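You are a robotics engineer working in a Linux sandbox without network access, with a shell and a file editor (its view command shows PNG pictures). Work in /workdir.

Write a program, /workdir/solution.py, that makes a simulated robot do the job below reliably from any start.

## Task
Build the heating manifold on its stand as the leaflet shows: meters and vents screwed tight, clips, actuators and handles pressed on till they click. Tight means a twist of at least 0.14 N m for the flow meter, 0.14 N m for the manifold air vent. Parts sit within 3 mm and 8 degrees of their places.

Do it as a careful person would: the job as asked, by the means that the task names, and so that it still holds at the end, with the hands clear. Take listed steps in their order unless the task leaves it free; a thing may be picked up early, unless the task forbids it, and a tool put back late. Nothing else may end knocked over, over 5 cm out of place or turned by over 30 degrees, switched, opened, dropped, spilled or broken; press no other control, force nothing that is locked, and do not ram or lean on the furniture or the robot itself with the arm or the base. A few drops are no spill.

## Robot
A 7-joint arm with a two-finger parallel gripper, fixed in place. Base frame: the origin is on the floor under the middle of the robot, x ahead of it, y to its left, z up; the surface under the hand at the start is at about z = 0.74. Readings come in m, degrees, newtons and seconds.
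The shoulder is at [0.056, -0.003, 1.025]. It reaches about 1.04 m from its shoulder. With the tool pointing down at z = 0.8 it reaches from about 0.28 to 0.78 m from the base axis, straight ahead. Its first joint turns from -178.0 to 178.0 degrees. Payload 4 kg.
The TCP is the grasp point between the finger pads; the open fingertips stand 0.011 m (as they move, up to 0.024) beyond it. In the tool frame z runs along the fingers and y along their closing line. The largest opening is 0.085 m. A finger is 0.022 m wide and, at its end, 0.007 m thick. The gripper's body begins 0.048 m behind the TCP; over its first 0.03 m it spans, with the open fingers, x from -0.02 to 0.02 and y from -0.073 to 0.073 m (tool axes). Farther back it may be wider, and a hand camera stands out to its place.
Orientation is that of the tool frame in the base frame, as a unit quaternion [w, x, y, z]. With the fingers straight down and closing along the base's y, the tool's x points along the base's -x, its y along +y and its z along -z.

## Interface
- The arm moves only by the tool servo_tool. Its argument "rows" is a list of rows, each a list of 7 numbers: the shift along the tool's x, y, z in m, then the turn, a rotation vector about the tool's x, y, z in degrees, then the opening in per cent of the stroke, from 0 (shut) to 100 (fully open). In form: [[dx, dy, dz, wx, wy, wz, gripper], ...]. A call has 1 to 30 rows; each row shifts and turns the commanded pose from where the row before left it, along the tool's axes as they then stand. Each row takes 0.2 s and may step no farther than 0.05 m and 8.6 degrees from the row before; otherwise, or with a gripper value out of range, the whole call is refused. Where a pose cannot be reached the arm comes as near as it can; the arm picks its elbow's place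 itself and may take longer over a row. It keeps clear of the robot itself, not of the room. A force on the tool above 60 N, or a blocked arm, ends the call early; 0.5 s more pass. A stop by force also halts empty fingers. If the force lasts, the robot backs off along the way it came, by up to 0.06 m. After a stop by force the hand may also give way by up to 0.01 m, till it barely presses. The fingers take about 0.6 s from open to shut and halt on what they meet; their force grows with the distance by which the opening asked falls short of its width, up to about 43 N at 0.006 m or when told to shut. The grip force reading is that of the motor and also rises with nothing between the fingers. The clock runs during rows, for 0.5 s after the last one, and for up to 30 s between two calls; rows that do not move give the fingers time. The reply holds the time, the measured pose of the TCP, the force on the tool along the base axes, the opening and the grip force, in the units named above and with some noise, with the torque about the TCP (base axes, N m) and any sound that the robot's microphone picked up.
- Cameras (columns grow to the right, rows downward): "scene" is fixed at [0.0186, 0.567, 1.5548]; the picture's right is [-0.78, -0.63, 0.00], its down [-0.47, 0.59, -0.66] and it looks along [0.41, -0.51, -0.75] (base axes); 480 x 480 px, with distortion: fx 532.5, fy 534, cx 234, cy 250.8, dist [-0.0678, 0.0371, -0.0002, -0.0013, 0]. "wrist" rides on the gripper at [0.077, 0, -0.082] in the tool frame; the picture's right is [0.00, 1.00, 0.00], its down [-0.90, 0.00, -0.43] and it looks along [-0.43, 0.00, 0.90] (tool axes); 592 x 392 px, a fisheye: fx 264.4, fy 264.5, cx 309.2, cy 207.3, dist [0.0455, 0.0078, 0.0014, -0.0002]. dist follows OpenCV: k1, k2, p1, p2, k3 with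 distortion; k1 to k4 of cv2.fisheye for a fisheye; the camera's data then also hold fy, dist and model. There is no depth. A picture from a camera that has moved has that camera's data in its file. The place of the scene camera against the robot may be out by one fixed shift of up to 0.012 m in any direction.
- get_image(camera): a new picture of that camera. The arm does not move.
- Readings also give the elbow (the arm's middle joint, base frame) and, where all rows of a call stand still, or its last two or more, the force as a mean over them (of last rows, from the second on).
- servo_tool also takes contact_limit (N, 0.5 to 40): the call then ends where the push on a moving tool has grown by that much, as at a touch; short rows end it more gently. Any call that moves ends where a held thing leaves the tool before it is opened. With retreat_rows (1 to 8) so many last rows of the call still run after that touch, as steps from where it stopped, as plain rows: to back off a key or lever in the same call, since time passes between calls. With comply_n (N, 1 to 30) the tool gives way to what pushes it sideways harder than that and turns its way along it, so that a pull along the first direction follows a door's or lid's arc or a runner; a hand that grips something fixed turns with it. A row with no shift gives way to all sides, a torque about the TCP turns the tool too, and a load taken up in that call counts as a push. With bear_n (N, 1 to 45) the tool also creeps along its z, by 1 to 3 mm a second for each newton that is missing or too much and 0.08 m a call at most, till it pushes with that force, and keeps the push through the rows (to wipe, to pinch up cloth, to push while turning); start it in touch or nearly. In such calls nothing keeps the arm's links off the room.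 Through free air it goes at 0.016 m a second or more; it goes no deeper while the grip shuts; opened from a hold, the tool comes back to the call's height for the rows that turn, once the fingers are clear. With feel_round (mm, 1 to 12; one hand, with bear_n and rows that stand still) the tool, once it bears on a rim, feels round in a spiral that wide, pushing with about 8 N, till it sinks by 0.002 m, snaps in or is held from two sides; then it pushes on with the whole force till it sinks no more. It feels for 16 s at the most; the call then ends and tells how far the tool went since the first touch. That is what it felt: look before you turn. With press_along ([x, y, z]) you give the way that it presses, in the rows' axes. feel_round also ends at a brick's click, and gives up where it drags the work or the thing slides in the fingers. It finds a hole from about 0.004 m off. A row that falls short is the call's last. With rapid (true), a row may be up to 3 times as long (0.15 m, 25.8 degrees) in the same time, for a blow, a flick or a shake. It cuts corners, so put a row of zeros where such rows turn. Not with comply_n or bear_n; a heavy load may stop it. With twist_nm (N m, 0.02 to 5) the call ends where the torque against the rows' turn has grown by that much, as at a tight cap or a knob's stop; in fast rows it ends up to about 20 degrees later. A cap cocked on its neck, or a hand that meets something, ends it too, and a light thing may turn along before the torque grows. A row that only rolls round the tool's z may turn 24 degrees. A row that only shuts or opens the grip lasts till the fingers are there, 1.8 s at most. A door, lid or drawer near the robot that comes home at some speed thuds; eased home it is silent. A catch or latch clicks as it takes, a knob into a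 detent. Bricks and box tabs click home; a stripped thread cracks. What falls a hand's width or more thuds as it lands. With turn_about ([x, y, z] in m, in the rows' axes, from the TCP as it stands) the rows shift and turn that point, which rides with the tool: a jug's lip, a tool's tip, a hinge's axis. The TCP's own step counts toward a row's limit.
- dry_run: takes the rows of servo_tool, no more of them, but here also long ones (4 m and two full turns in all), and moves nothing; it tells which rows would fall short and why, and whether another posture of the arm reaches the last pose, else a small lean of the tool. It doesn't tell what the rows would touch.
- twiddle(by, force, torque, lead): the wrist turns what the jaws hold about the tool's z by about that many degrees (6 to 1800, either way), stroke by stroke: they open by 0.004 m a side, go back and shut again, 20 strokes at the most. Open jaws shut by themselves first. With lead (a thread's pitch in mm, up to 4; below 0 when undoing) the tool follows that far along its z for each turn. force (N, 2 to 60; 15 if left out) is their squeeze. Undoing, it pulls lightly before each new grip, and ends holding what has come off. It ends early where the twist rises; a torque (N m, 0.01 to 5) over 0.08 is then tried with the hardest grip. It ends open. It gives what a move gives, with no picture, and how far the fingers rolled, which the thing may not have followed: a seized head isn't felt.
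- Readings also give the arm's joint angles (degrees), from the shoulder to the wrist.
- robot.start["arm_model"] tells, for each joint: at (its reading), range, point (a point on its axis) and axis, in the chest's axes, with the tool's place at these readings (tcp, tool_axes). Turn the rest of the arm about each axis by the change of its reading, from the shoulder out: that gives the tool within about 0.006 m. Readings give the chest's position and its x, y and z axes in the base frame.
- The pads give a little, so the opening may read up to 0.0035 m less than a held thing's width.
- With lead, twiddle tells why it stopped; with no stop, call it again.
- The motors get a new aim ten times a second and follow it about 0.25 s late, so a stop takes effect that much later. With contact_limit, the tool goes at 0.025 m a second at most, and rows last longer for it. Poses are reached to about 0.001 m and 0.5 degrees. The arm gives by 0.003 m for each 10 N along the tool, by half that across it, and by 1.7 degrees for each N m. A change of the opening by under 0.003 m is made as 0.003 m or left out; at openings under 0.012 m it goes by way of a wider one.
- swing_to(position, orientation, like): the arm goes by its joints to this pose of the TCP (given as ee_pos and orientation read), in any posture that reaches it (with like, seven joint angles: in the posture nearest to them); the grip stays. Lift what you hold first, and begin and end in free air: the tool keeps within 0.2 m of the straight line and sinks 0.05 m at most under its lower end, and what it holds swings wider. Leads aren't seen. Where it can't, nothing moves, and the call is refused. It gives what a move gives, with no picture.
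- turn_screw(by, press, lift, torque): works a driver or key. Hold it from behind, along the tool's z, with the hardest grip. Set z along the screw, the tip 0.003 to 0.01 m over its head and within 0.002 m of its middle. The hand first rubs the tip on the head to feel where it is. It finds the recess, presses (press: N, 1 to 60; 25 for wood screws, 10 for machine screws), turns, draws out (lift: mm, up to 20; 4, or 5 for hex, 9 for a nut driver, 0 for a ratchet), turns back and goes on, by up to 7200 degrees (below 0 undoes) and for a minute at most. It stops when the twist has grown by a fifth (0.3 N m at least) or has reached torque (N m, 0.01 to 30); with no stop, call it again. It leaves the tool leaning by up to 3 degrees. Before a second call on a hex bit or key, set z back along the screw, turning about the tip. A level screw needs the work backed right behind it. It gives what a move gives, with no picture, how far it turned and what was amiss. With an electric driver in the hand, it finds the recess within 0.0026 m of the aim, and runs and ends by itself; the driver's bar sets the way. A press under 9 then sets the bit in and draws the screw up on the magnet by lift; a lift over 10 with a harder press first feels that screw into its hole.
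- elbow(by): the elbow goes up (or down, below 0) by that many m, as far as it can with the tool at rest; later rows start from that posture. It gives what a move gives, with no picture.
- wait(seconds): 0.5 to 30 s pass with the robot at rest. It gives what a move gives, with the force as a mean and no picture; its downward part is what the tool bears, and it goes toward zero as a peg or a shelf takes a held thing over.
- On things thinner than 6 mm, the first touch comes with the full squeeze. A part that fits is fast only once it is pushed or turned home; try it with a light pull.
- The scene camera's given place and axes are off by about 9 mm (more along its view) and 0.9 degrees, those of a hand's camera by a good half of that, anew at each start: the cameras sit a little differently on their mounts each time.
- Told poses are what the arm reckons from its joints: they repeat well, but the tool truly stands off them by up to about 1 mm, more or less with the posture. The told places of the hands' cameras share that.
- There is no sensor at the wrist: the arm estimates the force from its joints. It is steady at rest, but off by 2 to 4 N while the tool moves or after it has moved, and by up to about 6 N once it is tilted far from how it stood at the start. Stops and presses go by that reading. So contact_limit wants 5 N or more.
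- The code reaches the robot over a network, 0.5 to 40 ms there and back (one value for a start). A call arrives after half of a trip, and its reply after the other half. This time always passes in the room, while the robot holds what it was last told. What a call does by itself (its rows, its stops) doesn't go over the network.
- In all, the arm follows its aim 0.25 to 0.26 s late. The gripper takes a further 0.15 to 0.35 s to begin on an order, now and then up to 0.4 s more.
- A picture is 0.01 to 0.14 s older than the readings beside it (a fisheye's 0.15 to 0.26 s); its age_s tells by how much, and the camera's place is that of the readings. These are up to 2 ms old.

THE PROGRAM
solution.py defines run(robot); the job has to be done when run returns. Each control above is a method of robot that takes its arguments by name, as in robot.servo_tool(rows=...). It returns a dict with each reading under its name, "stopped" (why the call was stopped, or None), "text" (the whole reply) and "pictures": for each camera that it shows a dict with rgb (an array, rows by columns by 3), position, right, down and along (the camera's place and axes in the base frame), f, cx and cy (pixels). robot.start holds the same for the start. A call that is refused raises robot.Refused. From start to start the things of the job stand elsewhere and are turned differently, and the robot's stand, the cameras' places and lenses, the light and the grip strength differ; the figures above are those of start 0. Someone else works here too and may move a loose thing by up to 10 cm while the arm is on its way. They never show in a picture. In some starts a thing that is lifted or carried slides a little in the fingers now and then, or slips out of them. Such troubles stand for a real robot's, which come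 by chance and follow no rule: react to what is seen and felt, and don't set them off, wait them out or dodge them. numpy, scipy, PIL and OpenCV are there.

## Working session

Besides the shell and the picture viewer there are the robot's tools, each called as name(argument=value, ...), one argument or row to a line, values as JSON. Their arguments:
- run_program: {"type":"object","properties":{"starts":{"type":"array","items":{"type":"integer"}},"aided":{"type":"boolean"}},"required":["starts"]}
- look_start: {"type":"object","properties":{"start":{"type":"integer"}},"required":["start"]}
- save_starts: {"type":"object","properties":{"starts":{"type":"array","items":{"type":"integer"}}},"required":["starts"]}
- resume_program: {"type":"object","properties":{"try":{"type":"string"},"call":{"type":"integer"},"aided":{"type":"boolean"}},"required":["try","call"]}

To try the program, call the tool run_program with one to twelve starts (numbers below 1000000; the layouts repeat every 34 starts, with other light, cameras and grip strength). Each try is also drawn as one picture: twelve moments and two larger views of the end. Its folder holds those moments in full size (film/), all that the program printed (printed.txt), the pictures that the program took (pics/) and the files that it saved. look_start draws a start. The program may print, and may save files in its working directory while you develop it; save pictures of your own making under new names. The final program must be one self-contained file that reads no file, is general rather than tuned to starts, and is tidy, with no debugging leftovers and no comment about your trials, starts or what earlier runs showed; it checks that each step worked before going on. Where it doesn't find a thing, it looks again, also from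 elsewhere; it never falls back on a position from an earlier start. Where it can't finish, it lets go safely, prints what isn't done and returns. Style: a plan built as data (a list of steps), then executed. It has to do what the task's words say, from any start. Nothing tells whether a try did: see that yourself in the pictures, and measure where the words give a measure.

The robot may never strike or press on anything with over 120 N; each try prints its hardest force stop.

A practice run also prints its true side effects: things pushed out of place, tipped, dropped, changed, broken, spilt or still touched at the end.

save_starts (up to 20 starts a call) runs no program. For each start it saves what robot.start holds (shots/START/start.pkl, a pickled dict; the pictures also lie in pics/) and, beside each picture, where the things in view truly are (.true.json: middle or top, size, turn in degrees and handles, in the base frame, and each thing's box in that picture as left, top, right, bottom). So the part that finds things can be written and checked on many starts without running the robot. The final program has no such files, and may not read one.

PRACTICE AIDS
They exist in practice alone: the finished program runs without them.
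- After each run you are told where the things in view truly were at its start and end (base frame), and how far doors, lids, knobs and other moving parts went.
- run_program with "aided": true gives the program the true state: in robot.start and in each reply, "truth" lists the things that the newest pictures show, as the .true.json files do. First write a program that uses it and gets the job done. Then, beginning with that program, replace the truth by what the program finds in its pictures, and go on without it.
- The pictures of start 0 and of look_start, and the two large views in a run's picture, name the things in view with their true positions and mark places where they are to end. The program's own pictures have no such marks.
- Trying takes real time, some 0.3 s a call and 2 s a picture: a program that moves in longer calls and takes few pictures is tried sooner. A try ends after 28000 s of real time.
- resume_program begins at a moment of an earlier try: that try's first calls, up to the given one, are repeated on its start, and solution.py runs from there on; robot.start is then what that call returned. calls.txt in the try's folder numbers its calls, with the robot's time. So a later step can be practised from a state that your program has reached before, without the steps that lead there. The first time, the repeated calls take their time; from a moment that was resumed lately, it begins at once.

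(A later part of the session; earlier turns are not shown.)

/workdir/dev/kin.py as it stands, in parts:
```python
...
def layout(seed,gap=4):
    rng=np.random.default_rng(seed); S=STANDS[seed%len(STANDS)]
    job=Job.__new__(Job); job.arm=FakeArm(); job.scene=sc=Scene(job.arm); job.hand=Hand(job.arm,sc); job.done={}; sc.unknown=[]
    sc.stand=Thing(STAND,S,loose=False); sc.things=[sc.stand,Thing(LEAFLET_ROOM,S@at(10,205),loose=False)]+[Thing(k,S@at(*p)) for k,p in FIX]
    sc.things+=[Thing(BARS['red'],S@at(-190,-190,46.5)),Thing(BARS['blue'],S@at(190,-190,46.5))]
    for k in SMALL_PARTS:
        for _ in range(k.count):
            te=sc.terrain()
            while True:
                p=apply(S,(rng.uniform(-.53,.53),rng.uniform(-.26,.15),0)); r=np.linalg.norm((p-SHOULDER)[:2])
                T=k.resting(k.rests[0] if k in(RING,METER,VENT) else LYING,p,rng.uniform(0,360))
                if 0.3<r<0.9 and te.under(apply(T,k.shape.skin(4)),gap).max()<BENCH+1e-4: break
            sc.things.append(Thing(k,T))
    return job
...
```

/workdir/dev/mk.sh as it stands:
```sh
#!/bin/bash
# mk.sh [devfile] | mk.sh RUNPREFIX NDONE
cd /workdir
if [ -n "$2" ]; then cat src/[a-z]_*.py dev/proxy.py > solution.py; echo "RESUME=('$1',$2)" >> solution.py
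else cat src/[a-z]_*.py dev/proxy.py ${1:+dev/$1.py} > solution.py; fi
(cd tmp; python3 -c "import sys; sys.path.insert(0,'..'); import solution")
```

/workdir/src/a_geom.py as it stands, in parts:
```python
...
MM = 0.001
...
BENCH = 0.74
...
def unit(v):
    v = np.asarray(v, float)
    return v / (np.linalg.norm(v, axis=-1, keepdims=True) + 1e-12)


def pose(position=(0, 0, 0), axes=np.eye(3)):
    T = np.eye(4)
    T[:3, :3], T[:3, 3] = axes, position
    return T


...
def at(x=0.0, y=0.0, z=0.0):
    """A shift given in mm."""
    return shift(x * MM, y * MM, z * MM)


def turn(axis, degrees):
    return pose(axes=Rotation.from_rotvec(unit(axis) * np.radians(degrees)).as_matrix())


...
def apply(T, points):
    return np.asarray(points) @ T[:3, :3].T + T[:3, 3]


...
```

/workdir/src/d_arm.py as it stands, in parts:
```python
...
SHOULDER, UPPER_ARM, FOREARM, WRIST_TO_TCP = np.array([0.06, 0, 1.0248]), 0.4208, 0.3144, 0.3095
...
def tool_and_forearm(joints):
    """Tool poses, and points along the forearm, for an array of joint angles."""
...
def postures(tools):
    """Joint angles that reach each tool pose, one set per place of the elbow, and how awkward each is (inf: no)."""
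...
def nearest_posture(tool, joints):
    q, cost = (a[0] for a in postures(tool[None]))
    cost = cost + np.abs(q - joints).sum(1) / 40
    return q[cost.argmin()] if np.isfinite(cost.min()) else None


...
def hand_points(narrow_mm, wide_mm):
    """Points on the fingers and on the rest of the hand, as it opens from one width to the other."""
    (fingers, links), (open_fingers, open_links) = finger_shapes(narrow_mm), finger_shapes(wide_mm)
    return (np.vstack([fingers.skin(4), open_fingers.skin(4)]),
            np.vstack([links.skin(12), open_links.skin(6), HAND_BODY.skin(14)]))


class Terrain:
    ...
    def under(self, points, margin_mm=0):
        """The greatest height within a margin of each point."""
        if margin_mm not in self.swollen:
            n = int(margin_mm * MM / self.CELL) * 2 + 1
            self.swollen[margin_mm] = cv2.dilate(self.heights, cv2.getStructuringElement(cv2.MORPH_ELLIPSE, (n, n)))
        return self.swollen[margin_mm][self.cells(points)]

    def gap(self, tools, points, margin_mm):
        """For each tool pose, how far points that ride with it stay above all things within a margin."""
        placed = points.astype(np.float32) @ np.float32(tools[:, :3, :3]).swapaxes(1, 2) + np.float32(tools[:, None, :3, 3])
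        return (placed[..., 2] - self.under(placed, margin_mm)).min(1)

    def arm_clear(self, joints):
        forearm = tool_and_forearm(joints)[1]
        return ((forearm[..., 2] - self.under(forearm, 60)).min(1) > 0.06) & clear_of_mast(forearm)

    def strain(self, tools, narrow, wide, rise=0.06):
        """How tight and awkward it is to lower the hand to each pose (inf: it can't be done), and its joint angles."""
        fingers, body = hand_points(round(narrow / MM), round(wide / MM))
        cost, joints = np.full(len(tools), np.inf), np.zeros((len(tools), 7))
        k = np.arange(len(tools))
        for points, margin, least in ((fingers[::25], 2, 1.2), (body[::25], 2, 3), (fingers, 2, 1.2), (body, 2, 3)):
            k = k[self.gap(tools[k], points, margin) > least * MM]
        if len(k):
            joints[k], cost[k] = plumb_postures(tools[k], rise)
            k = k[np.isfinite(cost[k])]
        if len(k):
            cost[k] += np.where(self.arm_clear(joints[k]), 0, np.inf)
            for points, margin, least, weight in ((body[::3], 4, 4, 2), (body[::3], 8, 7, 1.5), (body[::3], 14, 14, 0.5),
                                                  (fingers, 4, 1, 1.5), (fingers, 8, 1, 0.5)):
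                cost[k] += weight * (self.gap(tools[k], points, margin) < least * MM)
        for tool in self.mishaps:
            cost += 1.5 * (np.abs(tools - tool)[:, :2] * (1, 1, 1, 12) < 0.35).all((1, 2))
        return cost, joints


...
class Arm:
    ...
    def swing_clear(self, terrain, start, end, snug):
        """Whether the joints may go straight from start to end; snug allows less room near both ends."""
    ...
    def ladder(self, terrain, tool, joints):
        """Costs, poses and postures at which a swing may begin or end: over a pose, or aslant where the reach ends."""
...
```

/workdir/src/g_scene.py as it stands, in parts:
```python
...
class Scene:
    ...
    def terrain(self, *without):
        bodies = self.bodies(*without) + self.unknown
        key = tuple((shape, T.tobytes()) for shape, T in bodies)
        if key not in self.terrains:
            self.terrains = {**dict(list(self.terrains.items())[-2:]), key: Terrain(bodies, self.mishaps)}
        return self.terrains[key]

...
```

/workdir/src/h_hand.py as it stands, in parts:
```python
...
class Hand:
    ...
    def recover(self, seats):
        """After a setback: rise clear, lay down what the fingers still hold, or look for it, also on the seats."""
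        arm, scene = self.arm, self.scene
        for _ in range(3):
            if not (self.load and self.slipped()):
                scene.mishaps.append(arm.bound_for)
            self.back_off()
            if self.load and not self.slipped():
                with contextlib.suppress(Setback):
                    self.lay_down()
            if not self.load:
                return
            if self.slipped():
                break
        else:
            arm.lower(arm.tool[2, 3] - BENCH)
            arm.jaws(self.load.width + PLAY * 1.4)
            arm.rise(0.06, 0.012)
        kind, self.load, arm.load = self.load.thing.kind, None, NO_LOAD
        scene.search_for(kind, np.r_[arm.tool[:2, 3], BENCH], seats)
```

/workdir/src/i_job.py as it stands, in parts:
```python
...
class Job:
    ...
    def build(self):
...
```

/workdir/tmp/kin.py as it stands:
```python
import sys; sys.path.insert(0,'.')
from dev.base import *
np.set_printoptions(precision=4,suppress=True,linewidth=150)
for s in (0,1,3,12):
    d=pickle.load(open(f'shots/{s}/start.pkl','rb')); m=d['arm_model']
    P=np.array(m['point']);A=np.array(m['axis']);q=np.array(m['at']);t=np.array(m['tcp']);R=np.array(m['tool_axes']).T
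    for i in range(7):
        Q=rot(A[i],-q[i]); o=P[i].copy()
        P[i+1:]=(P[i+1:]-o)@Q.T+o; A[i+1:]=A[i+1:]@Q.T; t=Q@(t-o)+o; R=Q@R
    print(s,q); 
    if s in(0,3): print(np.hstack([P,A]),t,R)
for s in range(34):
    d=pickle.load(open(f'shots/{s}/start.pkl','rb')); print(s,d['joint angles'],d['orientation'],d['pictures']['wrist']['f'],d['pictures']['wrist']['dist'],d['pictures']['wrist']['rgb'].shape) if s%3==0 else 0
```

```bash
cd /workdir; cat > tmp/a.py <<'EOF'
from dev.kin import *
job=layout(5)
def stop(s,seats): raise KeyError
Hand.recover=stop
try: job.build()
except KeyError: pass
a=job.arm; te=job.scene.terrain(); print(np.round(a.joints),a.tool[:3,3],a.tool[:3,2],len(a.load),a.width)
print([(round(c,2),np.round(q).tolist()) for c,T,q in a.ladder(te,a.tool,a.joints)])
inward=unit((SHOULDER-a.tool[:3,3])*(1,1,0))
for w in (Z,Z+inward):
    q=nearest_posture(pose(w*0.04)@a.tool,a.joints); print(q, q is not None and a.swing_clear(te,a.joints,q,True))
f,b=hand_points(51,51)
for n,p in (('f',f),('b',b),('l',a.load)): print(n,te.gap(a.tool[None],p,8))
print(te.arm_clear(a.joints[None]))
EOF
./py tmp/a.py
```

```text
[33. 75. -0. 17.  0. 88. 29.] [0.66 0.4  0.82] [-0. -0. -1.] 86 0.051000000000000004
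[(0, [33.0, 75.0, -0.0, 17.0, 0.0, 88.0, 29.0])]
None False
[33.28 61.78  0.   38.59  0.   79.64 29.24] False
f [0.06]
b [0.02]
l [0.05]
[ True]
```

```bash
cd /workdir; cat >> tmp/a.py <<'EOF'
P=apply(a.tool,b); g=P[:,2]-te.under(P,8); i=g.argmin(); print(b[i]/MM,P[i],g[i])
q=nearest_posture(pose((Z+inward)*0.04)@a.tool,a.joints); J=np.linspace(a.joints,q,12); T=tool_and_forearm(J)[0]
print(np.round(T[:,:3,3]/MM)[::3]); print(te.gap(T,b[::5],8),te.gap(T,a.load,8),te.arm_clear(J),te.gap(T,b[::5],24))
EOF
./py tmp/a.py | tail -9
```

```text
b [0.02]
l [0.05]
[ True]
[-55. -19. -82.] [0.62 0.36 0.9 ] 0.02304407081866766
[[662. 395. 818.]
 [655. 391. 829.]
 [646. 385. 840.]
 [636. 378. 851.]]
[ 0.02  0.03  0.02  0.02 -0.01 -0.01 -0.01 -0.02 -0.01 -0.01 -0.01 -0.01] [ 0.05  0.06  0.06  0.06  0.05  0.05  0.06  0.06  0.06  0.07 -0.05 -0.06] [ True  True  True  True  True  True  True  True  True  True  True  True] [-0.04 -0.03 -0.04 -0.03 -0.03 -0.03 -0.03 -0.03 -0.02 -0.02 -0.02 -0.01]
```

```bash
cd /workdir; cat > tmp/e.py <<'EOF'
from dev.ed import *
sub('d_arm.py','''            cost[k] += np.where(self.arm_clear(joints[k]), 0, np.inf)
''','''            cost[k] += np.where(self.arm_clear(joints[k]), 0, np.inf)
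            high = tools[k].copy()
            high[:, 2, 3] = np.maximum(high[:, 2, 3], BENCH + 0.18)
            cost[k] += 2 * np.isinf(postures(high)[1].min(1))
''')
sub('d_arm.py','cost += 1.5 * (np.abs(tools - tool)','cost += (np.abs(tools - tool)')
sub('h_hand.py','scene.mishaps.append(arm.bound_for)','scene.mishaps += [arm.bound_for, arm.tool]')
sub('/workdir/dev/kin.py',"S@at(190,-190,46.5))]","S@at(190,-190,46.5))]\n    if np.linalg.norm((sc.things[-1].centre-SHOULDER)[:2])<0.3: sc.things[-1].T=S@at(250,0,40)@turn(Z,90)")
EOF
./py tmp/e.py; dev/mk.sh; (timeout 570 ./py -m dev.kin 5 6 > tmp/k1.txt 2>&1;  timeout 500 ./py -m dev.kin 20 28 >> tmp/k1.txt 2>&1 &  timeout 500 ./py -m dev.kin 30 38 > tmp/k2.txt 2>&1; wait); cat tmp/k1.txt tmp/k2.txt | cut -c1-260 | sed 's/high [^]]*]//' | tail -22
```

```text
5 done 3 moves 6 deg 1779  28s {'ASIDE lock ring ': 1, 'SETBACK no free way for the arm': 1, 'unreachable move': 6, 'GAVE UP lost': 1}
20 done 19 moves 33 deg 9116  61s {'ASIDE flow meter ': 1}
21 done 19 moves 34 deg 10716  34s {'ASIDE saddle clip ': 2}
22 done 19 moves 36 deg 9734  58s {'ASIDE lock ring ': 1, 'ASIDE saddle clip ': 1}
23 done 19 moves 33 deg 8901  42s {'ASIDE air vent ': 1}
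24 done 19 moves 36 deg 9539  45s {'ASIDE flow meter ': 1}
25 done 19 moves 36 deg 10223  51s {}
26 done 19 moves 34 deg 8664  46s {}
27 done 19 moves 36 deg 10059  41s {}
30 done 19 moves 35 deg 10810  69s {'ASIDE lock ring ': 1, 'ASIDE saddle clip ': 1}
31 done 19 moves 35 deg 9684  36s {'ASIDE lock ring ': 1}
32 done 19 moves 33 deg 9068  51s {'ASIDE actuator ': 1}
33 done 19 moves 35 deg 9692  45s {}
34 done 19 moves 33 deg 10302  45s {'ASIDE actuator ': 1, 'ASIDE air vent ': 1}
35 done 19 moves 36 deg 9753  47s {}
36 done 19 moves 34 deg 9708  46s {}
37 done 19 moves 34 deg 8847  44s {'ASIDE blue handle ': 1}
```

```bash
cd /workdir && ls && wc -l src/* && cat dev/mk.sh && ls runs | tail -5
```

```text
dev
pics
py
runs
shots
solution.py
src
src_v1
start0
tmp
   212 src/a_geom.py
   147 src/b_parts.py
   196 src/c_vision.py
   338 src/d_arm.py
   169 src/e_plan.py
   270 src/f_find.py
   235 src/g_scene.py
   259 src/h_hand.py
   194 src/i_job.py
  2020 total
#!/bin/bash
# mk.sh [devfile] | mk.sh RUNPREFIX NDONE
cd /workdir
if [ -n "$2" ]; then cat src/[a-z]_*.py dev/proxy.py > solution.py; echo "RESUME=('$1',$2)" >> solution.py
else cat src/[a-z]_*.py dev/proxy.py ${1:+dev/$1.py} > solution.py; fi
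(cd tmp; python3 -c "import sys; sys.path.insert(0,'..'); import solution")
028_start3
029_start3
030_start21
030_start23
030_start5
```

```bash
cd /workdir && cat src/a_geom.py src/b_parts.py
```

```text
import contextlib
import functools
import itertools
from dataclasses import dataclass

import cv2
import numpy as np
from scipy.spatial.transform import Rotation

MM = 0.001
X, Y, Z = np.eye(3)
BENCH = 0.74


# ---------------------------------------------------------------- poses

def unit(v):
    v = np.asarray(v, float)
    return v / (np.linalg.norm(v, axis=-1, keepdims=True) + 1e-12)


def pose(position=(0, 0, 0), axes=np.eye(3)):
    T = np.eye(4)
    T[:3, :3], T[:3, 3] = axes, position
    return T


def shift(x=0.0, y=0.0, z=0.0):
    return pose((x, y, z))


def at(x=0.0, y=0.0, z=0.0):
    """A shift given in mm."""
    return shift(x * MM, y * MM, z * MM)


def turn(axis, degrees):
    return pose(axes=Rotation.from_rotvec(unit(axis) * np.radians(degrees)).as_matrix())


def inverse(T):
    return pose(-T[:3, :3].T @ T[:3, 3], T[:3, :3].T)


def apply(T, points):
    return np.asarray(points) @ T[:3, :3].T + T[:3, 3]


def nudged(T, twist, about):
    """T shifted by twist[:3] and turned by twist[3:] (radians) about a point."""
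    R = Rotation.from_rotvec(twist[3:]).as_matrix()
    return pose(about + twist[:3] - R @ about, R) @ T


def angle(a, b):
    return float(np.degrees(np.arccos(np.clip(unit(a) @ unit(b), -1, 1))))


def heading(v):
    return float(np.degrees(np.arctan2(v[1], v[0])))


def wrap(degrees):
    return (degrees + 180) % 360 - 180


def ramp(x, low, high):
    return np.clip((x - low) / (high - low), 0, 1)


# ---------------------------------------------------------------- shapes

# How a material looks against the bench: two chroma values, (R-B)/sum and (R-G)/sum, and the log of its lightness;
# then the spread of its saturation, of its hue and of its lightness.
MATERIALS = {
    "bench": (0, 0, -0.06, 0.013, 0.005, 0.15),
    "steel": (0.02, 0.011, -0.22, 0.055, 0.009, 0.4),
    "white": (0.005, 0.002, 0.48, 0.02, 0.005, 0.27),
    "paper": (0.02, 0.005, 0.55, 0.025, 0.006, 0.28),
    "grey": (0.001, 0.003, -0.15, 0.018, 0.005, 0.34),
    "shade": (0.008, 0.004, -0.4, 0.018, 0.005, 0.22),
    "black": (0.011, 0.006, -0.85, 0.018, 0.005, 0.4),
    "wood": (0.18, 0.083, -0.04, 0.034, 0.007, 0.28),
    "brass": (0.23, 0.076, -0.3, 0.09, 0.014, 0.42),
    "red": (0.3, 0.285, -0.36, 0.14, 0.012, 0.27),
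    "blue": (-0.23, -0.06, -0.28, 0.1, 0.012, 0.25),
    "hole": (0.22, 0.09, -0.85, 0.1, 0.014, 0.5),
    "vague": (np.nan,) * 6,
}
MATERIAL_INDEX = {name: i for i, name in enumerate(MATERIALS)}
MATERIAL_LOOKS = np.array(list(MATERIALS.values()))
VAGUE, FLOOR = MATERIAL_INDEX["vague"], len(MATERIALS)


class Solid:
    """A convex prism or frustum, given in mm: an outline swept from low to high along an axis."""

    def __init__(self, material, outline, low, high, axis="z", taper=1.0):
        outline = np.array(outline, float)
        n, middle = len(outline), outline.mean(0)
        ends = [np.c_[outline, np.full(n, low)], np.c_[middle + (outline - middle) * taper, np.full(n, high)]]
        self.material = MATERIAL_INDEX[material]
        self.corners = v = np.vstack(ends)[:, {"x": [2, 0, 1], "y": [0, 2, 1], "z": [0, 1, 2]}[axis]] * MM
        i = np.arange(n)
        j = (i + 1) % n
        along = np.eye(3)["xyz".index(axis)]
        normals = unit(np.vstack([np.cross(v[j] - v[i], v[i + n] - v[i]), along, along]))
        anchors = v[np.r_[i, 0, n]]
        self.normals = normals * np.sign(((anchors - v.mean(0)) * normals).sum(1))[:, None]
        self.offsets = (self.normals * anchors).sum(1)
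        self.edges = v[np.r_[np.c_[i, j], np.c_[i + n, j + n], np.c_[j, j + n]]]
        self.sides = self.normals[np.r_[np.c_[i, i * 0 + n], np.c_[i, i * 0 + n + 1], np.c_[i, j]]]
        self.centre = v.mean(0)
        self.radius = np.linalg.norm(v - self.centre, axis=1).max()


def box(material, x, y, z):
    """Each extent is (low, high), or one number for a half width about zero."""
    (x0, x1), (y0, y1), (z0, z1) = [(-e, e) if np.isscalar(e) else sorted(e) for e in (x, y, z)]
    return Solid(material, [(x0, y0), (x1, y0), (x1, y1), (x0, y1)], z0, z1)


def rod(material, diameter, low, high, at=(0, 0), axis="z", sides=24, spin=0, taper=1.0):
    """A cylinder, or with six sides a hexagon whose diameter is across the flats."""
    flat = np.cos(np.pi / sides)
    radius = diameter / 2 / (flat if sides == 6 else (1 + flat) / 2)
    a = np.arange(sides) * 2 * np.pi / sides + np.radians(spin)
    return Solid(material, np.c_[np.cos(a), np.sin(a)] * radius + at, low, high, axis, taper)


class Shape:
    """A union of convex solids."""

    def __init__(self, solids):
        self.solids = solids
        self.corners = np.vstack([s.corners for s in solids])
        self.edges = np.vstack([s.edges for s in solids])
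        self.sides = np.vstack([s.sides for s in solids])
        self.sharp = (self.sides[:, 0] * self.sides[:, 1]).sum(1) < 0.9
        self.centre = (self.corners.min(0) + self.corners.max(0)) / 2
        self.radius = np.linalg.norm(self.corners - self.centre, axis=1).max()

    def outside(self, points):
        """How far each point is outside the shape, at least."""
        return np.min([(points @ s.normals.T - s.offsets).max(-1) for s in self.solids], 0)

    @functools.lru_cache(None)
    def skin(self, spacing_mm):
        """Points all over the surface, the sharp edges among them."""
        spacing, found = spacing_mm * MM, []
        for s in self.solids:
            found += [np.linspace(a, b, int(np.linalg.norm(b - a) / spacing) + 2) for a, b in s.edges]
        for s in self.solids:
            sides = [np.linspace(a, b, int((b - a) / spacing) + 2) for a, b in zip(s.corners.min(0), s.corners.max(0))]
            grid = np.stack(np.meshgrid(*sides), -1).reshape(-1, 3)
            height = grid @ s.normals.T - s.offsets
            near = (height.max(1) < 1e-6) & (height.max(1) > -spacing * 0.7)
            found.append(grid[near] - s.normals[height[near].argmax(1)] * height[near].max(1, keepdims=True))
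        points = np.vstack(found)
        points = points[self.outside(points) > -0.5 * MM]
        return points[np.unique(np.floor(points / spacing * 1.4 + 0.01), axis=0, return_index=True)[1]]

    def facets(self):
        """Points spread evenly over the surface, with normals and materials; rare materials have longer normals."""
        rng, found = np.random.default_rng(0), []
        for way in unit(np.array([v for v in itertools.product((-1, 0, 1), repeat=3) if any(v)])):
            origin = self.centre + way * self.radius * 30
            across = np.linalg.svd(way[None])[2][1:]
            rays = unit(self.centre + rng.uniform(-1, 1, (600, 2)) @ across * self.radius - origin)
            depth, material, normal = self.cast(origin, rays)
            k = np.isfinite(depth) & (material != VAGUE)
            found.append(np.c_[origin + rays[k] * depth[k, None], normal[k], material[k]])
        found = rng.permutation(np.vstack(found))[:6000]
        chosen, far = [], np.full(len(found), np.inf)
        for _ in range(int(150 + 1500 * self.radius)):
            chosen.append(found[far.argmax()])
            far = np.minimum(far, np.linalg.norm((found - chosen[-1])[:, :6] * np.repeat([1, 2 * MM], 3), axis=1))
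        chosen = np.array(chosen, np.float32)
        material = chosen[:, 6].astype(int)
        weight = np.float32(np.maximum(np.bincount(material) / len(chosen), 0.06)[material, None] ** -0.5)
        return chosen[:, :3], chosen[:, 3:6] * weight * 4 / weight.sum(), material

    def ridges(self):
        """Points spread along the outer edges: places, directions, the normals on both sides, and sharpness."""
        length = np.linalg.norm(self.edges[:, 1] - self.edges[:, 0], axis=1)
        length *= np.concatenate([np.full(len(s.edges), s.material != VAGUE) for s in self.solids])
        marks = (np.arange(900) + 0.5) / 900 * length.sum()
        k = np.searchsorted(np.cumsum(length), marks)
        along = self.edges[k, 1] - self.edges[k, 0]
        points = self.edges[k, 1] - along * ((np.cumsum(length)[k] - marks) / length[k])[:, None]
        outer = np.all([self.outside(points + (self.sides[k, i] - 0.3 * self.sides[k, 1 - i]) * 0.5 * MM) > 0 for i in (0, 1)], 0)
        keep = np.nonzero(outer)[0]
        keep = keep[::int(self.sharp[k[keep]].sum() / (120 + 1000 * self.radius)) + 1]
        return np.float32(points[keep]), np.float32(unit(along[keep])), np.float32(self.sides[k[keep]]), self.sharp[k[keep]]

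    def cast(self, origin, rays):
        """Distance along each unit ray to the first solid (inf: none), its material and its normal there."""
        depth, material, normal = np.full(len(rays), np.inf), np.zeros(len(rays), int), np.zeros_like(rays)
        for s in self.solids:
            to = s.centre - origin
            k = np.nonzero(to @ to - np.maximum(rays @ to, 0) ** 2 < s.radius ** 2)[0]
            if len(k):
                slope = rays[k] @ s.normals.T + 1e-12
                t = (s.offsets - s.normals @ origin) / slope
                entries = np.where(slope < 0, t, 0)
                enter = entries.max(1)
                first = (enter < np.where(slope > 0, t, np.inf).min(1)) & (enter < depth[k])
                k = k[first]
                depth[k], material[k], normal[k] = enter[first], s.material, s.normals[entries[first].argmax(1)]
        return depth, material, normal


# ---------------------------------------------------------------- the things of the job (mm, z up when fitted)

SADDLE_X, BAR_Y, BAR_Z = 88, {"red": 45, "blue": -45}, {"red": 122, "blue": 67}
PORTS_X, VENT_X, STEM_X, PORT_Z = (-50, 0, 50), 128, -132, 28


def stand_shape():
    solids = [box("wood", 124.4, 84.4, (0, 10))]
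    for x in (-SADDLE_X, SADDLE_X):
        solids.append(box("steel", (x - 14.7, x + 14.7), 79.5, (10, 12)))
        for colour, y in BAR_Y.items():
            seat = BAR_Z[colour] - 16
            solids.append(box("steel", (x - 7.7, x + 7.7), (y - 26, y + 26), (10, seat)))
            solids.append(box(colour, (x - 7.9, x + 7.9), (y - 26.2, y + 26.2), (seat - 18.8, seat - 8.5)))
            solids += [box("vague", (x - 8, x + 8), (y + k * 15.5, y + k * 22), (seat, seat + 24)) for k in (1, -1)]
    return Shape(solids)


def bar_shape(colour):
    solids = [box("steel", (-100, 101), 15.6, 15.6), box(colour, 70, 15.8, (-6.3, 3.7)), box("brass", (101, 145), 14.2, 14.2),
              rod("brass", 31, -149, -112, axis="x"), rod("brass", 17.8, 0, 23, (STEM_X, 0)),
              box("brass", (STEM_X - 4, STEM_X + 4), 2.7, (23, 33))]
    solids += [rod("brass", 32, x, x + 11, axis="x", sides=6, spin=30) for x in (-159, -111)]
    solids += [box(colour, (x - 1.2, x + 1.2), 19.6, (-18, 18.9)) for x in (-98, -78, 78, 98)]
    solids += [rod("vague", 20, -40, -15, (x, 0), sides=12) for x in PORTS_X]
    for x in PORTS_X + (VENT_X,):
        if colour == "red" or x == VENT_X:
            solids += [rod("brass", 24.3, 0, PORT_Z, (x, 0)), rod("hole", 12.5, 20, PORT_Z + 0.05, (x, 0))]
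        else:
            solids += [rod("brass", 31.5, 0, 19.7, (x, 0)), rod("grey", 23.4, 0, PORT_Z, (x, 0))]
    return Shape(solids)


def cradle_shape():
    blocks = [box("wood", (k * 81.3, k * 95), 24.4, (0, 30.5)) for k in (1, -1)]
    lugs = [box("wood", (k * 81.3, k * 95), (j * 18, j * 24.4), (0, 38)) for k in (1, -1) for j in (1, -1)]
    return Shape([box("wood", 99, 24.4, (0, 5.5))] + blocks + lugs)


def holder_shape(holes):
    return Shape([box("wood", holes[-1] + 25.8, 14.1, (0, 16))] + [rod("hole", 13.7, 1, 16.05, (x, 0)) for x in holes])


def leaflet_shape():
    return Shape([Solid("paper", [(0, 0), (2, 0), (147, 267), (145, 267)], -210, 210, "x")])


def clip_shape():
    bridge = [(-25.5, 28.3), (25.5, 28.3), (25.5, 33), (22.5, 36), (-22.5, 36), (-25.5, 33)]
    legs = [[(k * 25.5, 0), (k * 25.5, 28.3), (k * 21.5, 28.3), (k * 21.5, 5), (k * 24.5, 0)] for k in (1, -1)]
    pad = Solid("black", [(-6, 26), (6, 26), (8, 28.3), (-8, 28.3)], -21.5, 21.5, "x")
    return Shape([pad] + [Solid("black", side, -8, 8, "y") for side in [bridge] + legs])


def handle_shape(colour):
    wings = [[(k * 9, 3), (k * 14, 3), (k * 25, 12), (k * 25, 21), (k * 13, 21), (k * 9, 16)] for k in (1, -1)]
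    return Shape([box(colour, 9, 7.6, (0, 16))] + [Solid(colour, wing, -3, 3, "y") for wing in wings])


def meter_shape():
    return Shape([rod("brass", 11.2, 0, 12), rod("brass", 23.8, 12, 24, sides=6), rod("white", 14.4, 24, 62),
                  rod("white", 14.4, 62, 64, taper=0.7), rod("red", 14.6, 40, 45)])


def ring_shape():
    return Shape([rod("red", 24.7, 0, 13.7), rod("vague", 17, -0.05, 13.75)])


def vent_shape():
    return Shape([rod("brass", 11.3, 0, 12), rod("brass", 22, 12, 18), rod("brass", 24.5, 18, 20, taper=1.16),
                  rod("brass", 28.4, 20, 49), rod("brass", 28.4, 49, 51.5, taper=0.82), rod("black", 9, 51.5, 58)])


def actuator_shape():
    return Shape([rod("grey", 40, 0, 11.5, sides=32), rod("white", 40.1, 11.5, 47, sides=32),
                  rod("white", 40.1, 47, 50, sides=32, taper=0.85), rod("blue", 15, 49, 50.1), rod("vague", 25, -0.05, 1)])


UPRIGHT, LYING, UPSIDE_DOWN = np.eye(4), turn(X, 90), turn(X, 180)


@dataclass(eq=False)
class Kind:
    name: str
    shape: Shape
    colours: tuple = ()                 # the materials by which it catches the eye
    plain: float = 1                    # how plainly it shows in a clear picture
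    count: int = 1
    spins: int = 1                      # in how many turns about its z it is the same
    rests: tuple = (UPRIGHT,)           # the ways in which it lies on a level top; it is put down in the first
    grips: tuple = ()                   # closing axis, grip point (mm) and width (mm), the surest first

    @property
    def stands(self):
        return self.rests[0] is UPRIGHT

    def resting(self, rest, place, yaw=0.0):
        """Its pose with its middle over a place on a level top."""
        corners = apply(rest, self.shape.corners)
        return pose(place) @ turn(Z, yaw) @ pose(-np.r_[apply(rest, self.shape.centre)[:2], corners[:, 2].min()]) @ rest


def across(width, heights, axis=X):
    return tuple((axis, (0, 0, z), width) for z in heights)


BENCH_TOP = Shape([box("bench", 640, (-270, 415), 20)])
STAND = Kind("stand", stand_shape(), ("wood",), 0.5)
LEAFLET = Kind("leaflet", leaflet_shape(), ("paper",), 0.4)
LEAFLET_ROOM = Kind("leaflet", Shape([Solid("vague", [(-6, 0), (220, 0), (165, 275), (143, 275)], -215, 215, "x")]))
CRADLE = Kind("cradle", cradle_shape(), ("wood",), 0.4, 2, 2)
HOLDERS = [Kind("holder", holder_shape(holes), ("wood",), 2.4, 1, 2) for holes in ((-60, 0, 60), (-30, 30))]
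BARS = {colour: Kind(name, bar_shape(colour), (colour, "brass"), plain,
                     grips=tuple((Y, (x - 12, 0, 2), 32) for x in (0, -8, 8, -16, 16, -26, 26)))
        for colour, name, plain in (("blue", "return bar", 0.45), ("red", "flow bar", 0.8))}
HANDLES = {colour: Kind(colour + " handle", handle_shape(colour), (colour,), 1.6, 1, 2, (UPRIGHT, LYING, UPSIDE_DOWN),
                        across(50, [16]) + across(15.5, [9], Y) + across(18.4, [9.2], Z)) for colour in BARS}
CLIP = Kind("saddle clip", clip_shape(), ("black",), 1.0, 4, 2, (UPRIGHT, LYING, UPSIDE_DOWN, turn(Y, 90)),
            across(51, [27, 21]) + across(16, [31, 34.5], Y) + across(10, [31], Z))
METER = Kind("flow meter", meter_shape(), ("brass", "white"), 0.65, 3, 24, (turn(X, 97), turn(X, 84), UPRIGHT),
             across(14.4, [40, 46, 52]) + across(64, [32], Z))
RING = Kind("lock ring", ring_shape(), ("red",), 2.5, 3, 24, (UPRIGHT, LYING), across(25, [7]) + across(14, [7], Z))
VENT = Kind("air vent", vent_shape(), ("brass",), 1.1, 2, 24, (LYING, UPRIGHT),
            across(28.4, [36, 42, 30]) + across(58, [29], Z))
ACTUATOR = Kind("actuator", actuator_shape(), ("white",), 1.0, 3, 24, (UPRIGHT, LYING, UPSIDE_DOWN),
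                across(40, [30, 37, 23]) + across(50, [25], Z))
FITTINGS = [HOLDERS[0], CRADLE, HOLDERS[1]]
SMALL_PARTS = [ACTUATOR, VENT, METER, *HANDLES.values(), RING, CLIP]


@dataclass(eq=False)
class Thing:
    kind: Kind
    T: np.ndarray
    sure: float = 1
    seen: float = 1
    loose: bool = True

    @property
    def body(self):
        return self.kind.shape, self.T

    @property
    def centre(self):
        return apply(self.T, self.kind.shape.centre)
```

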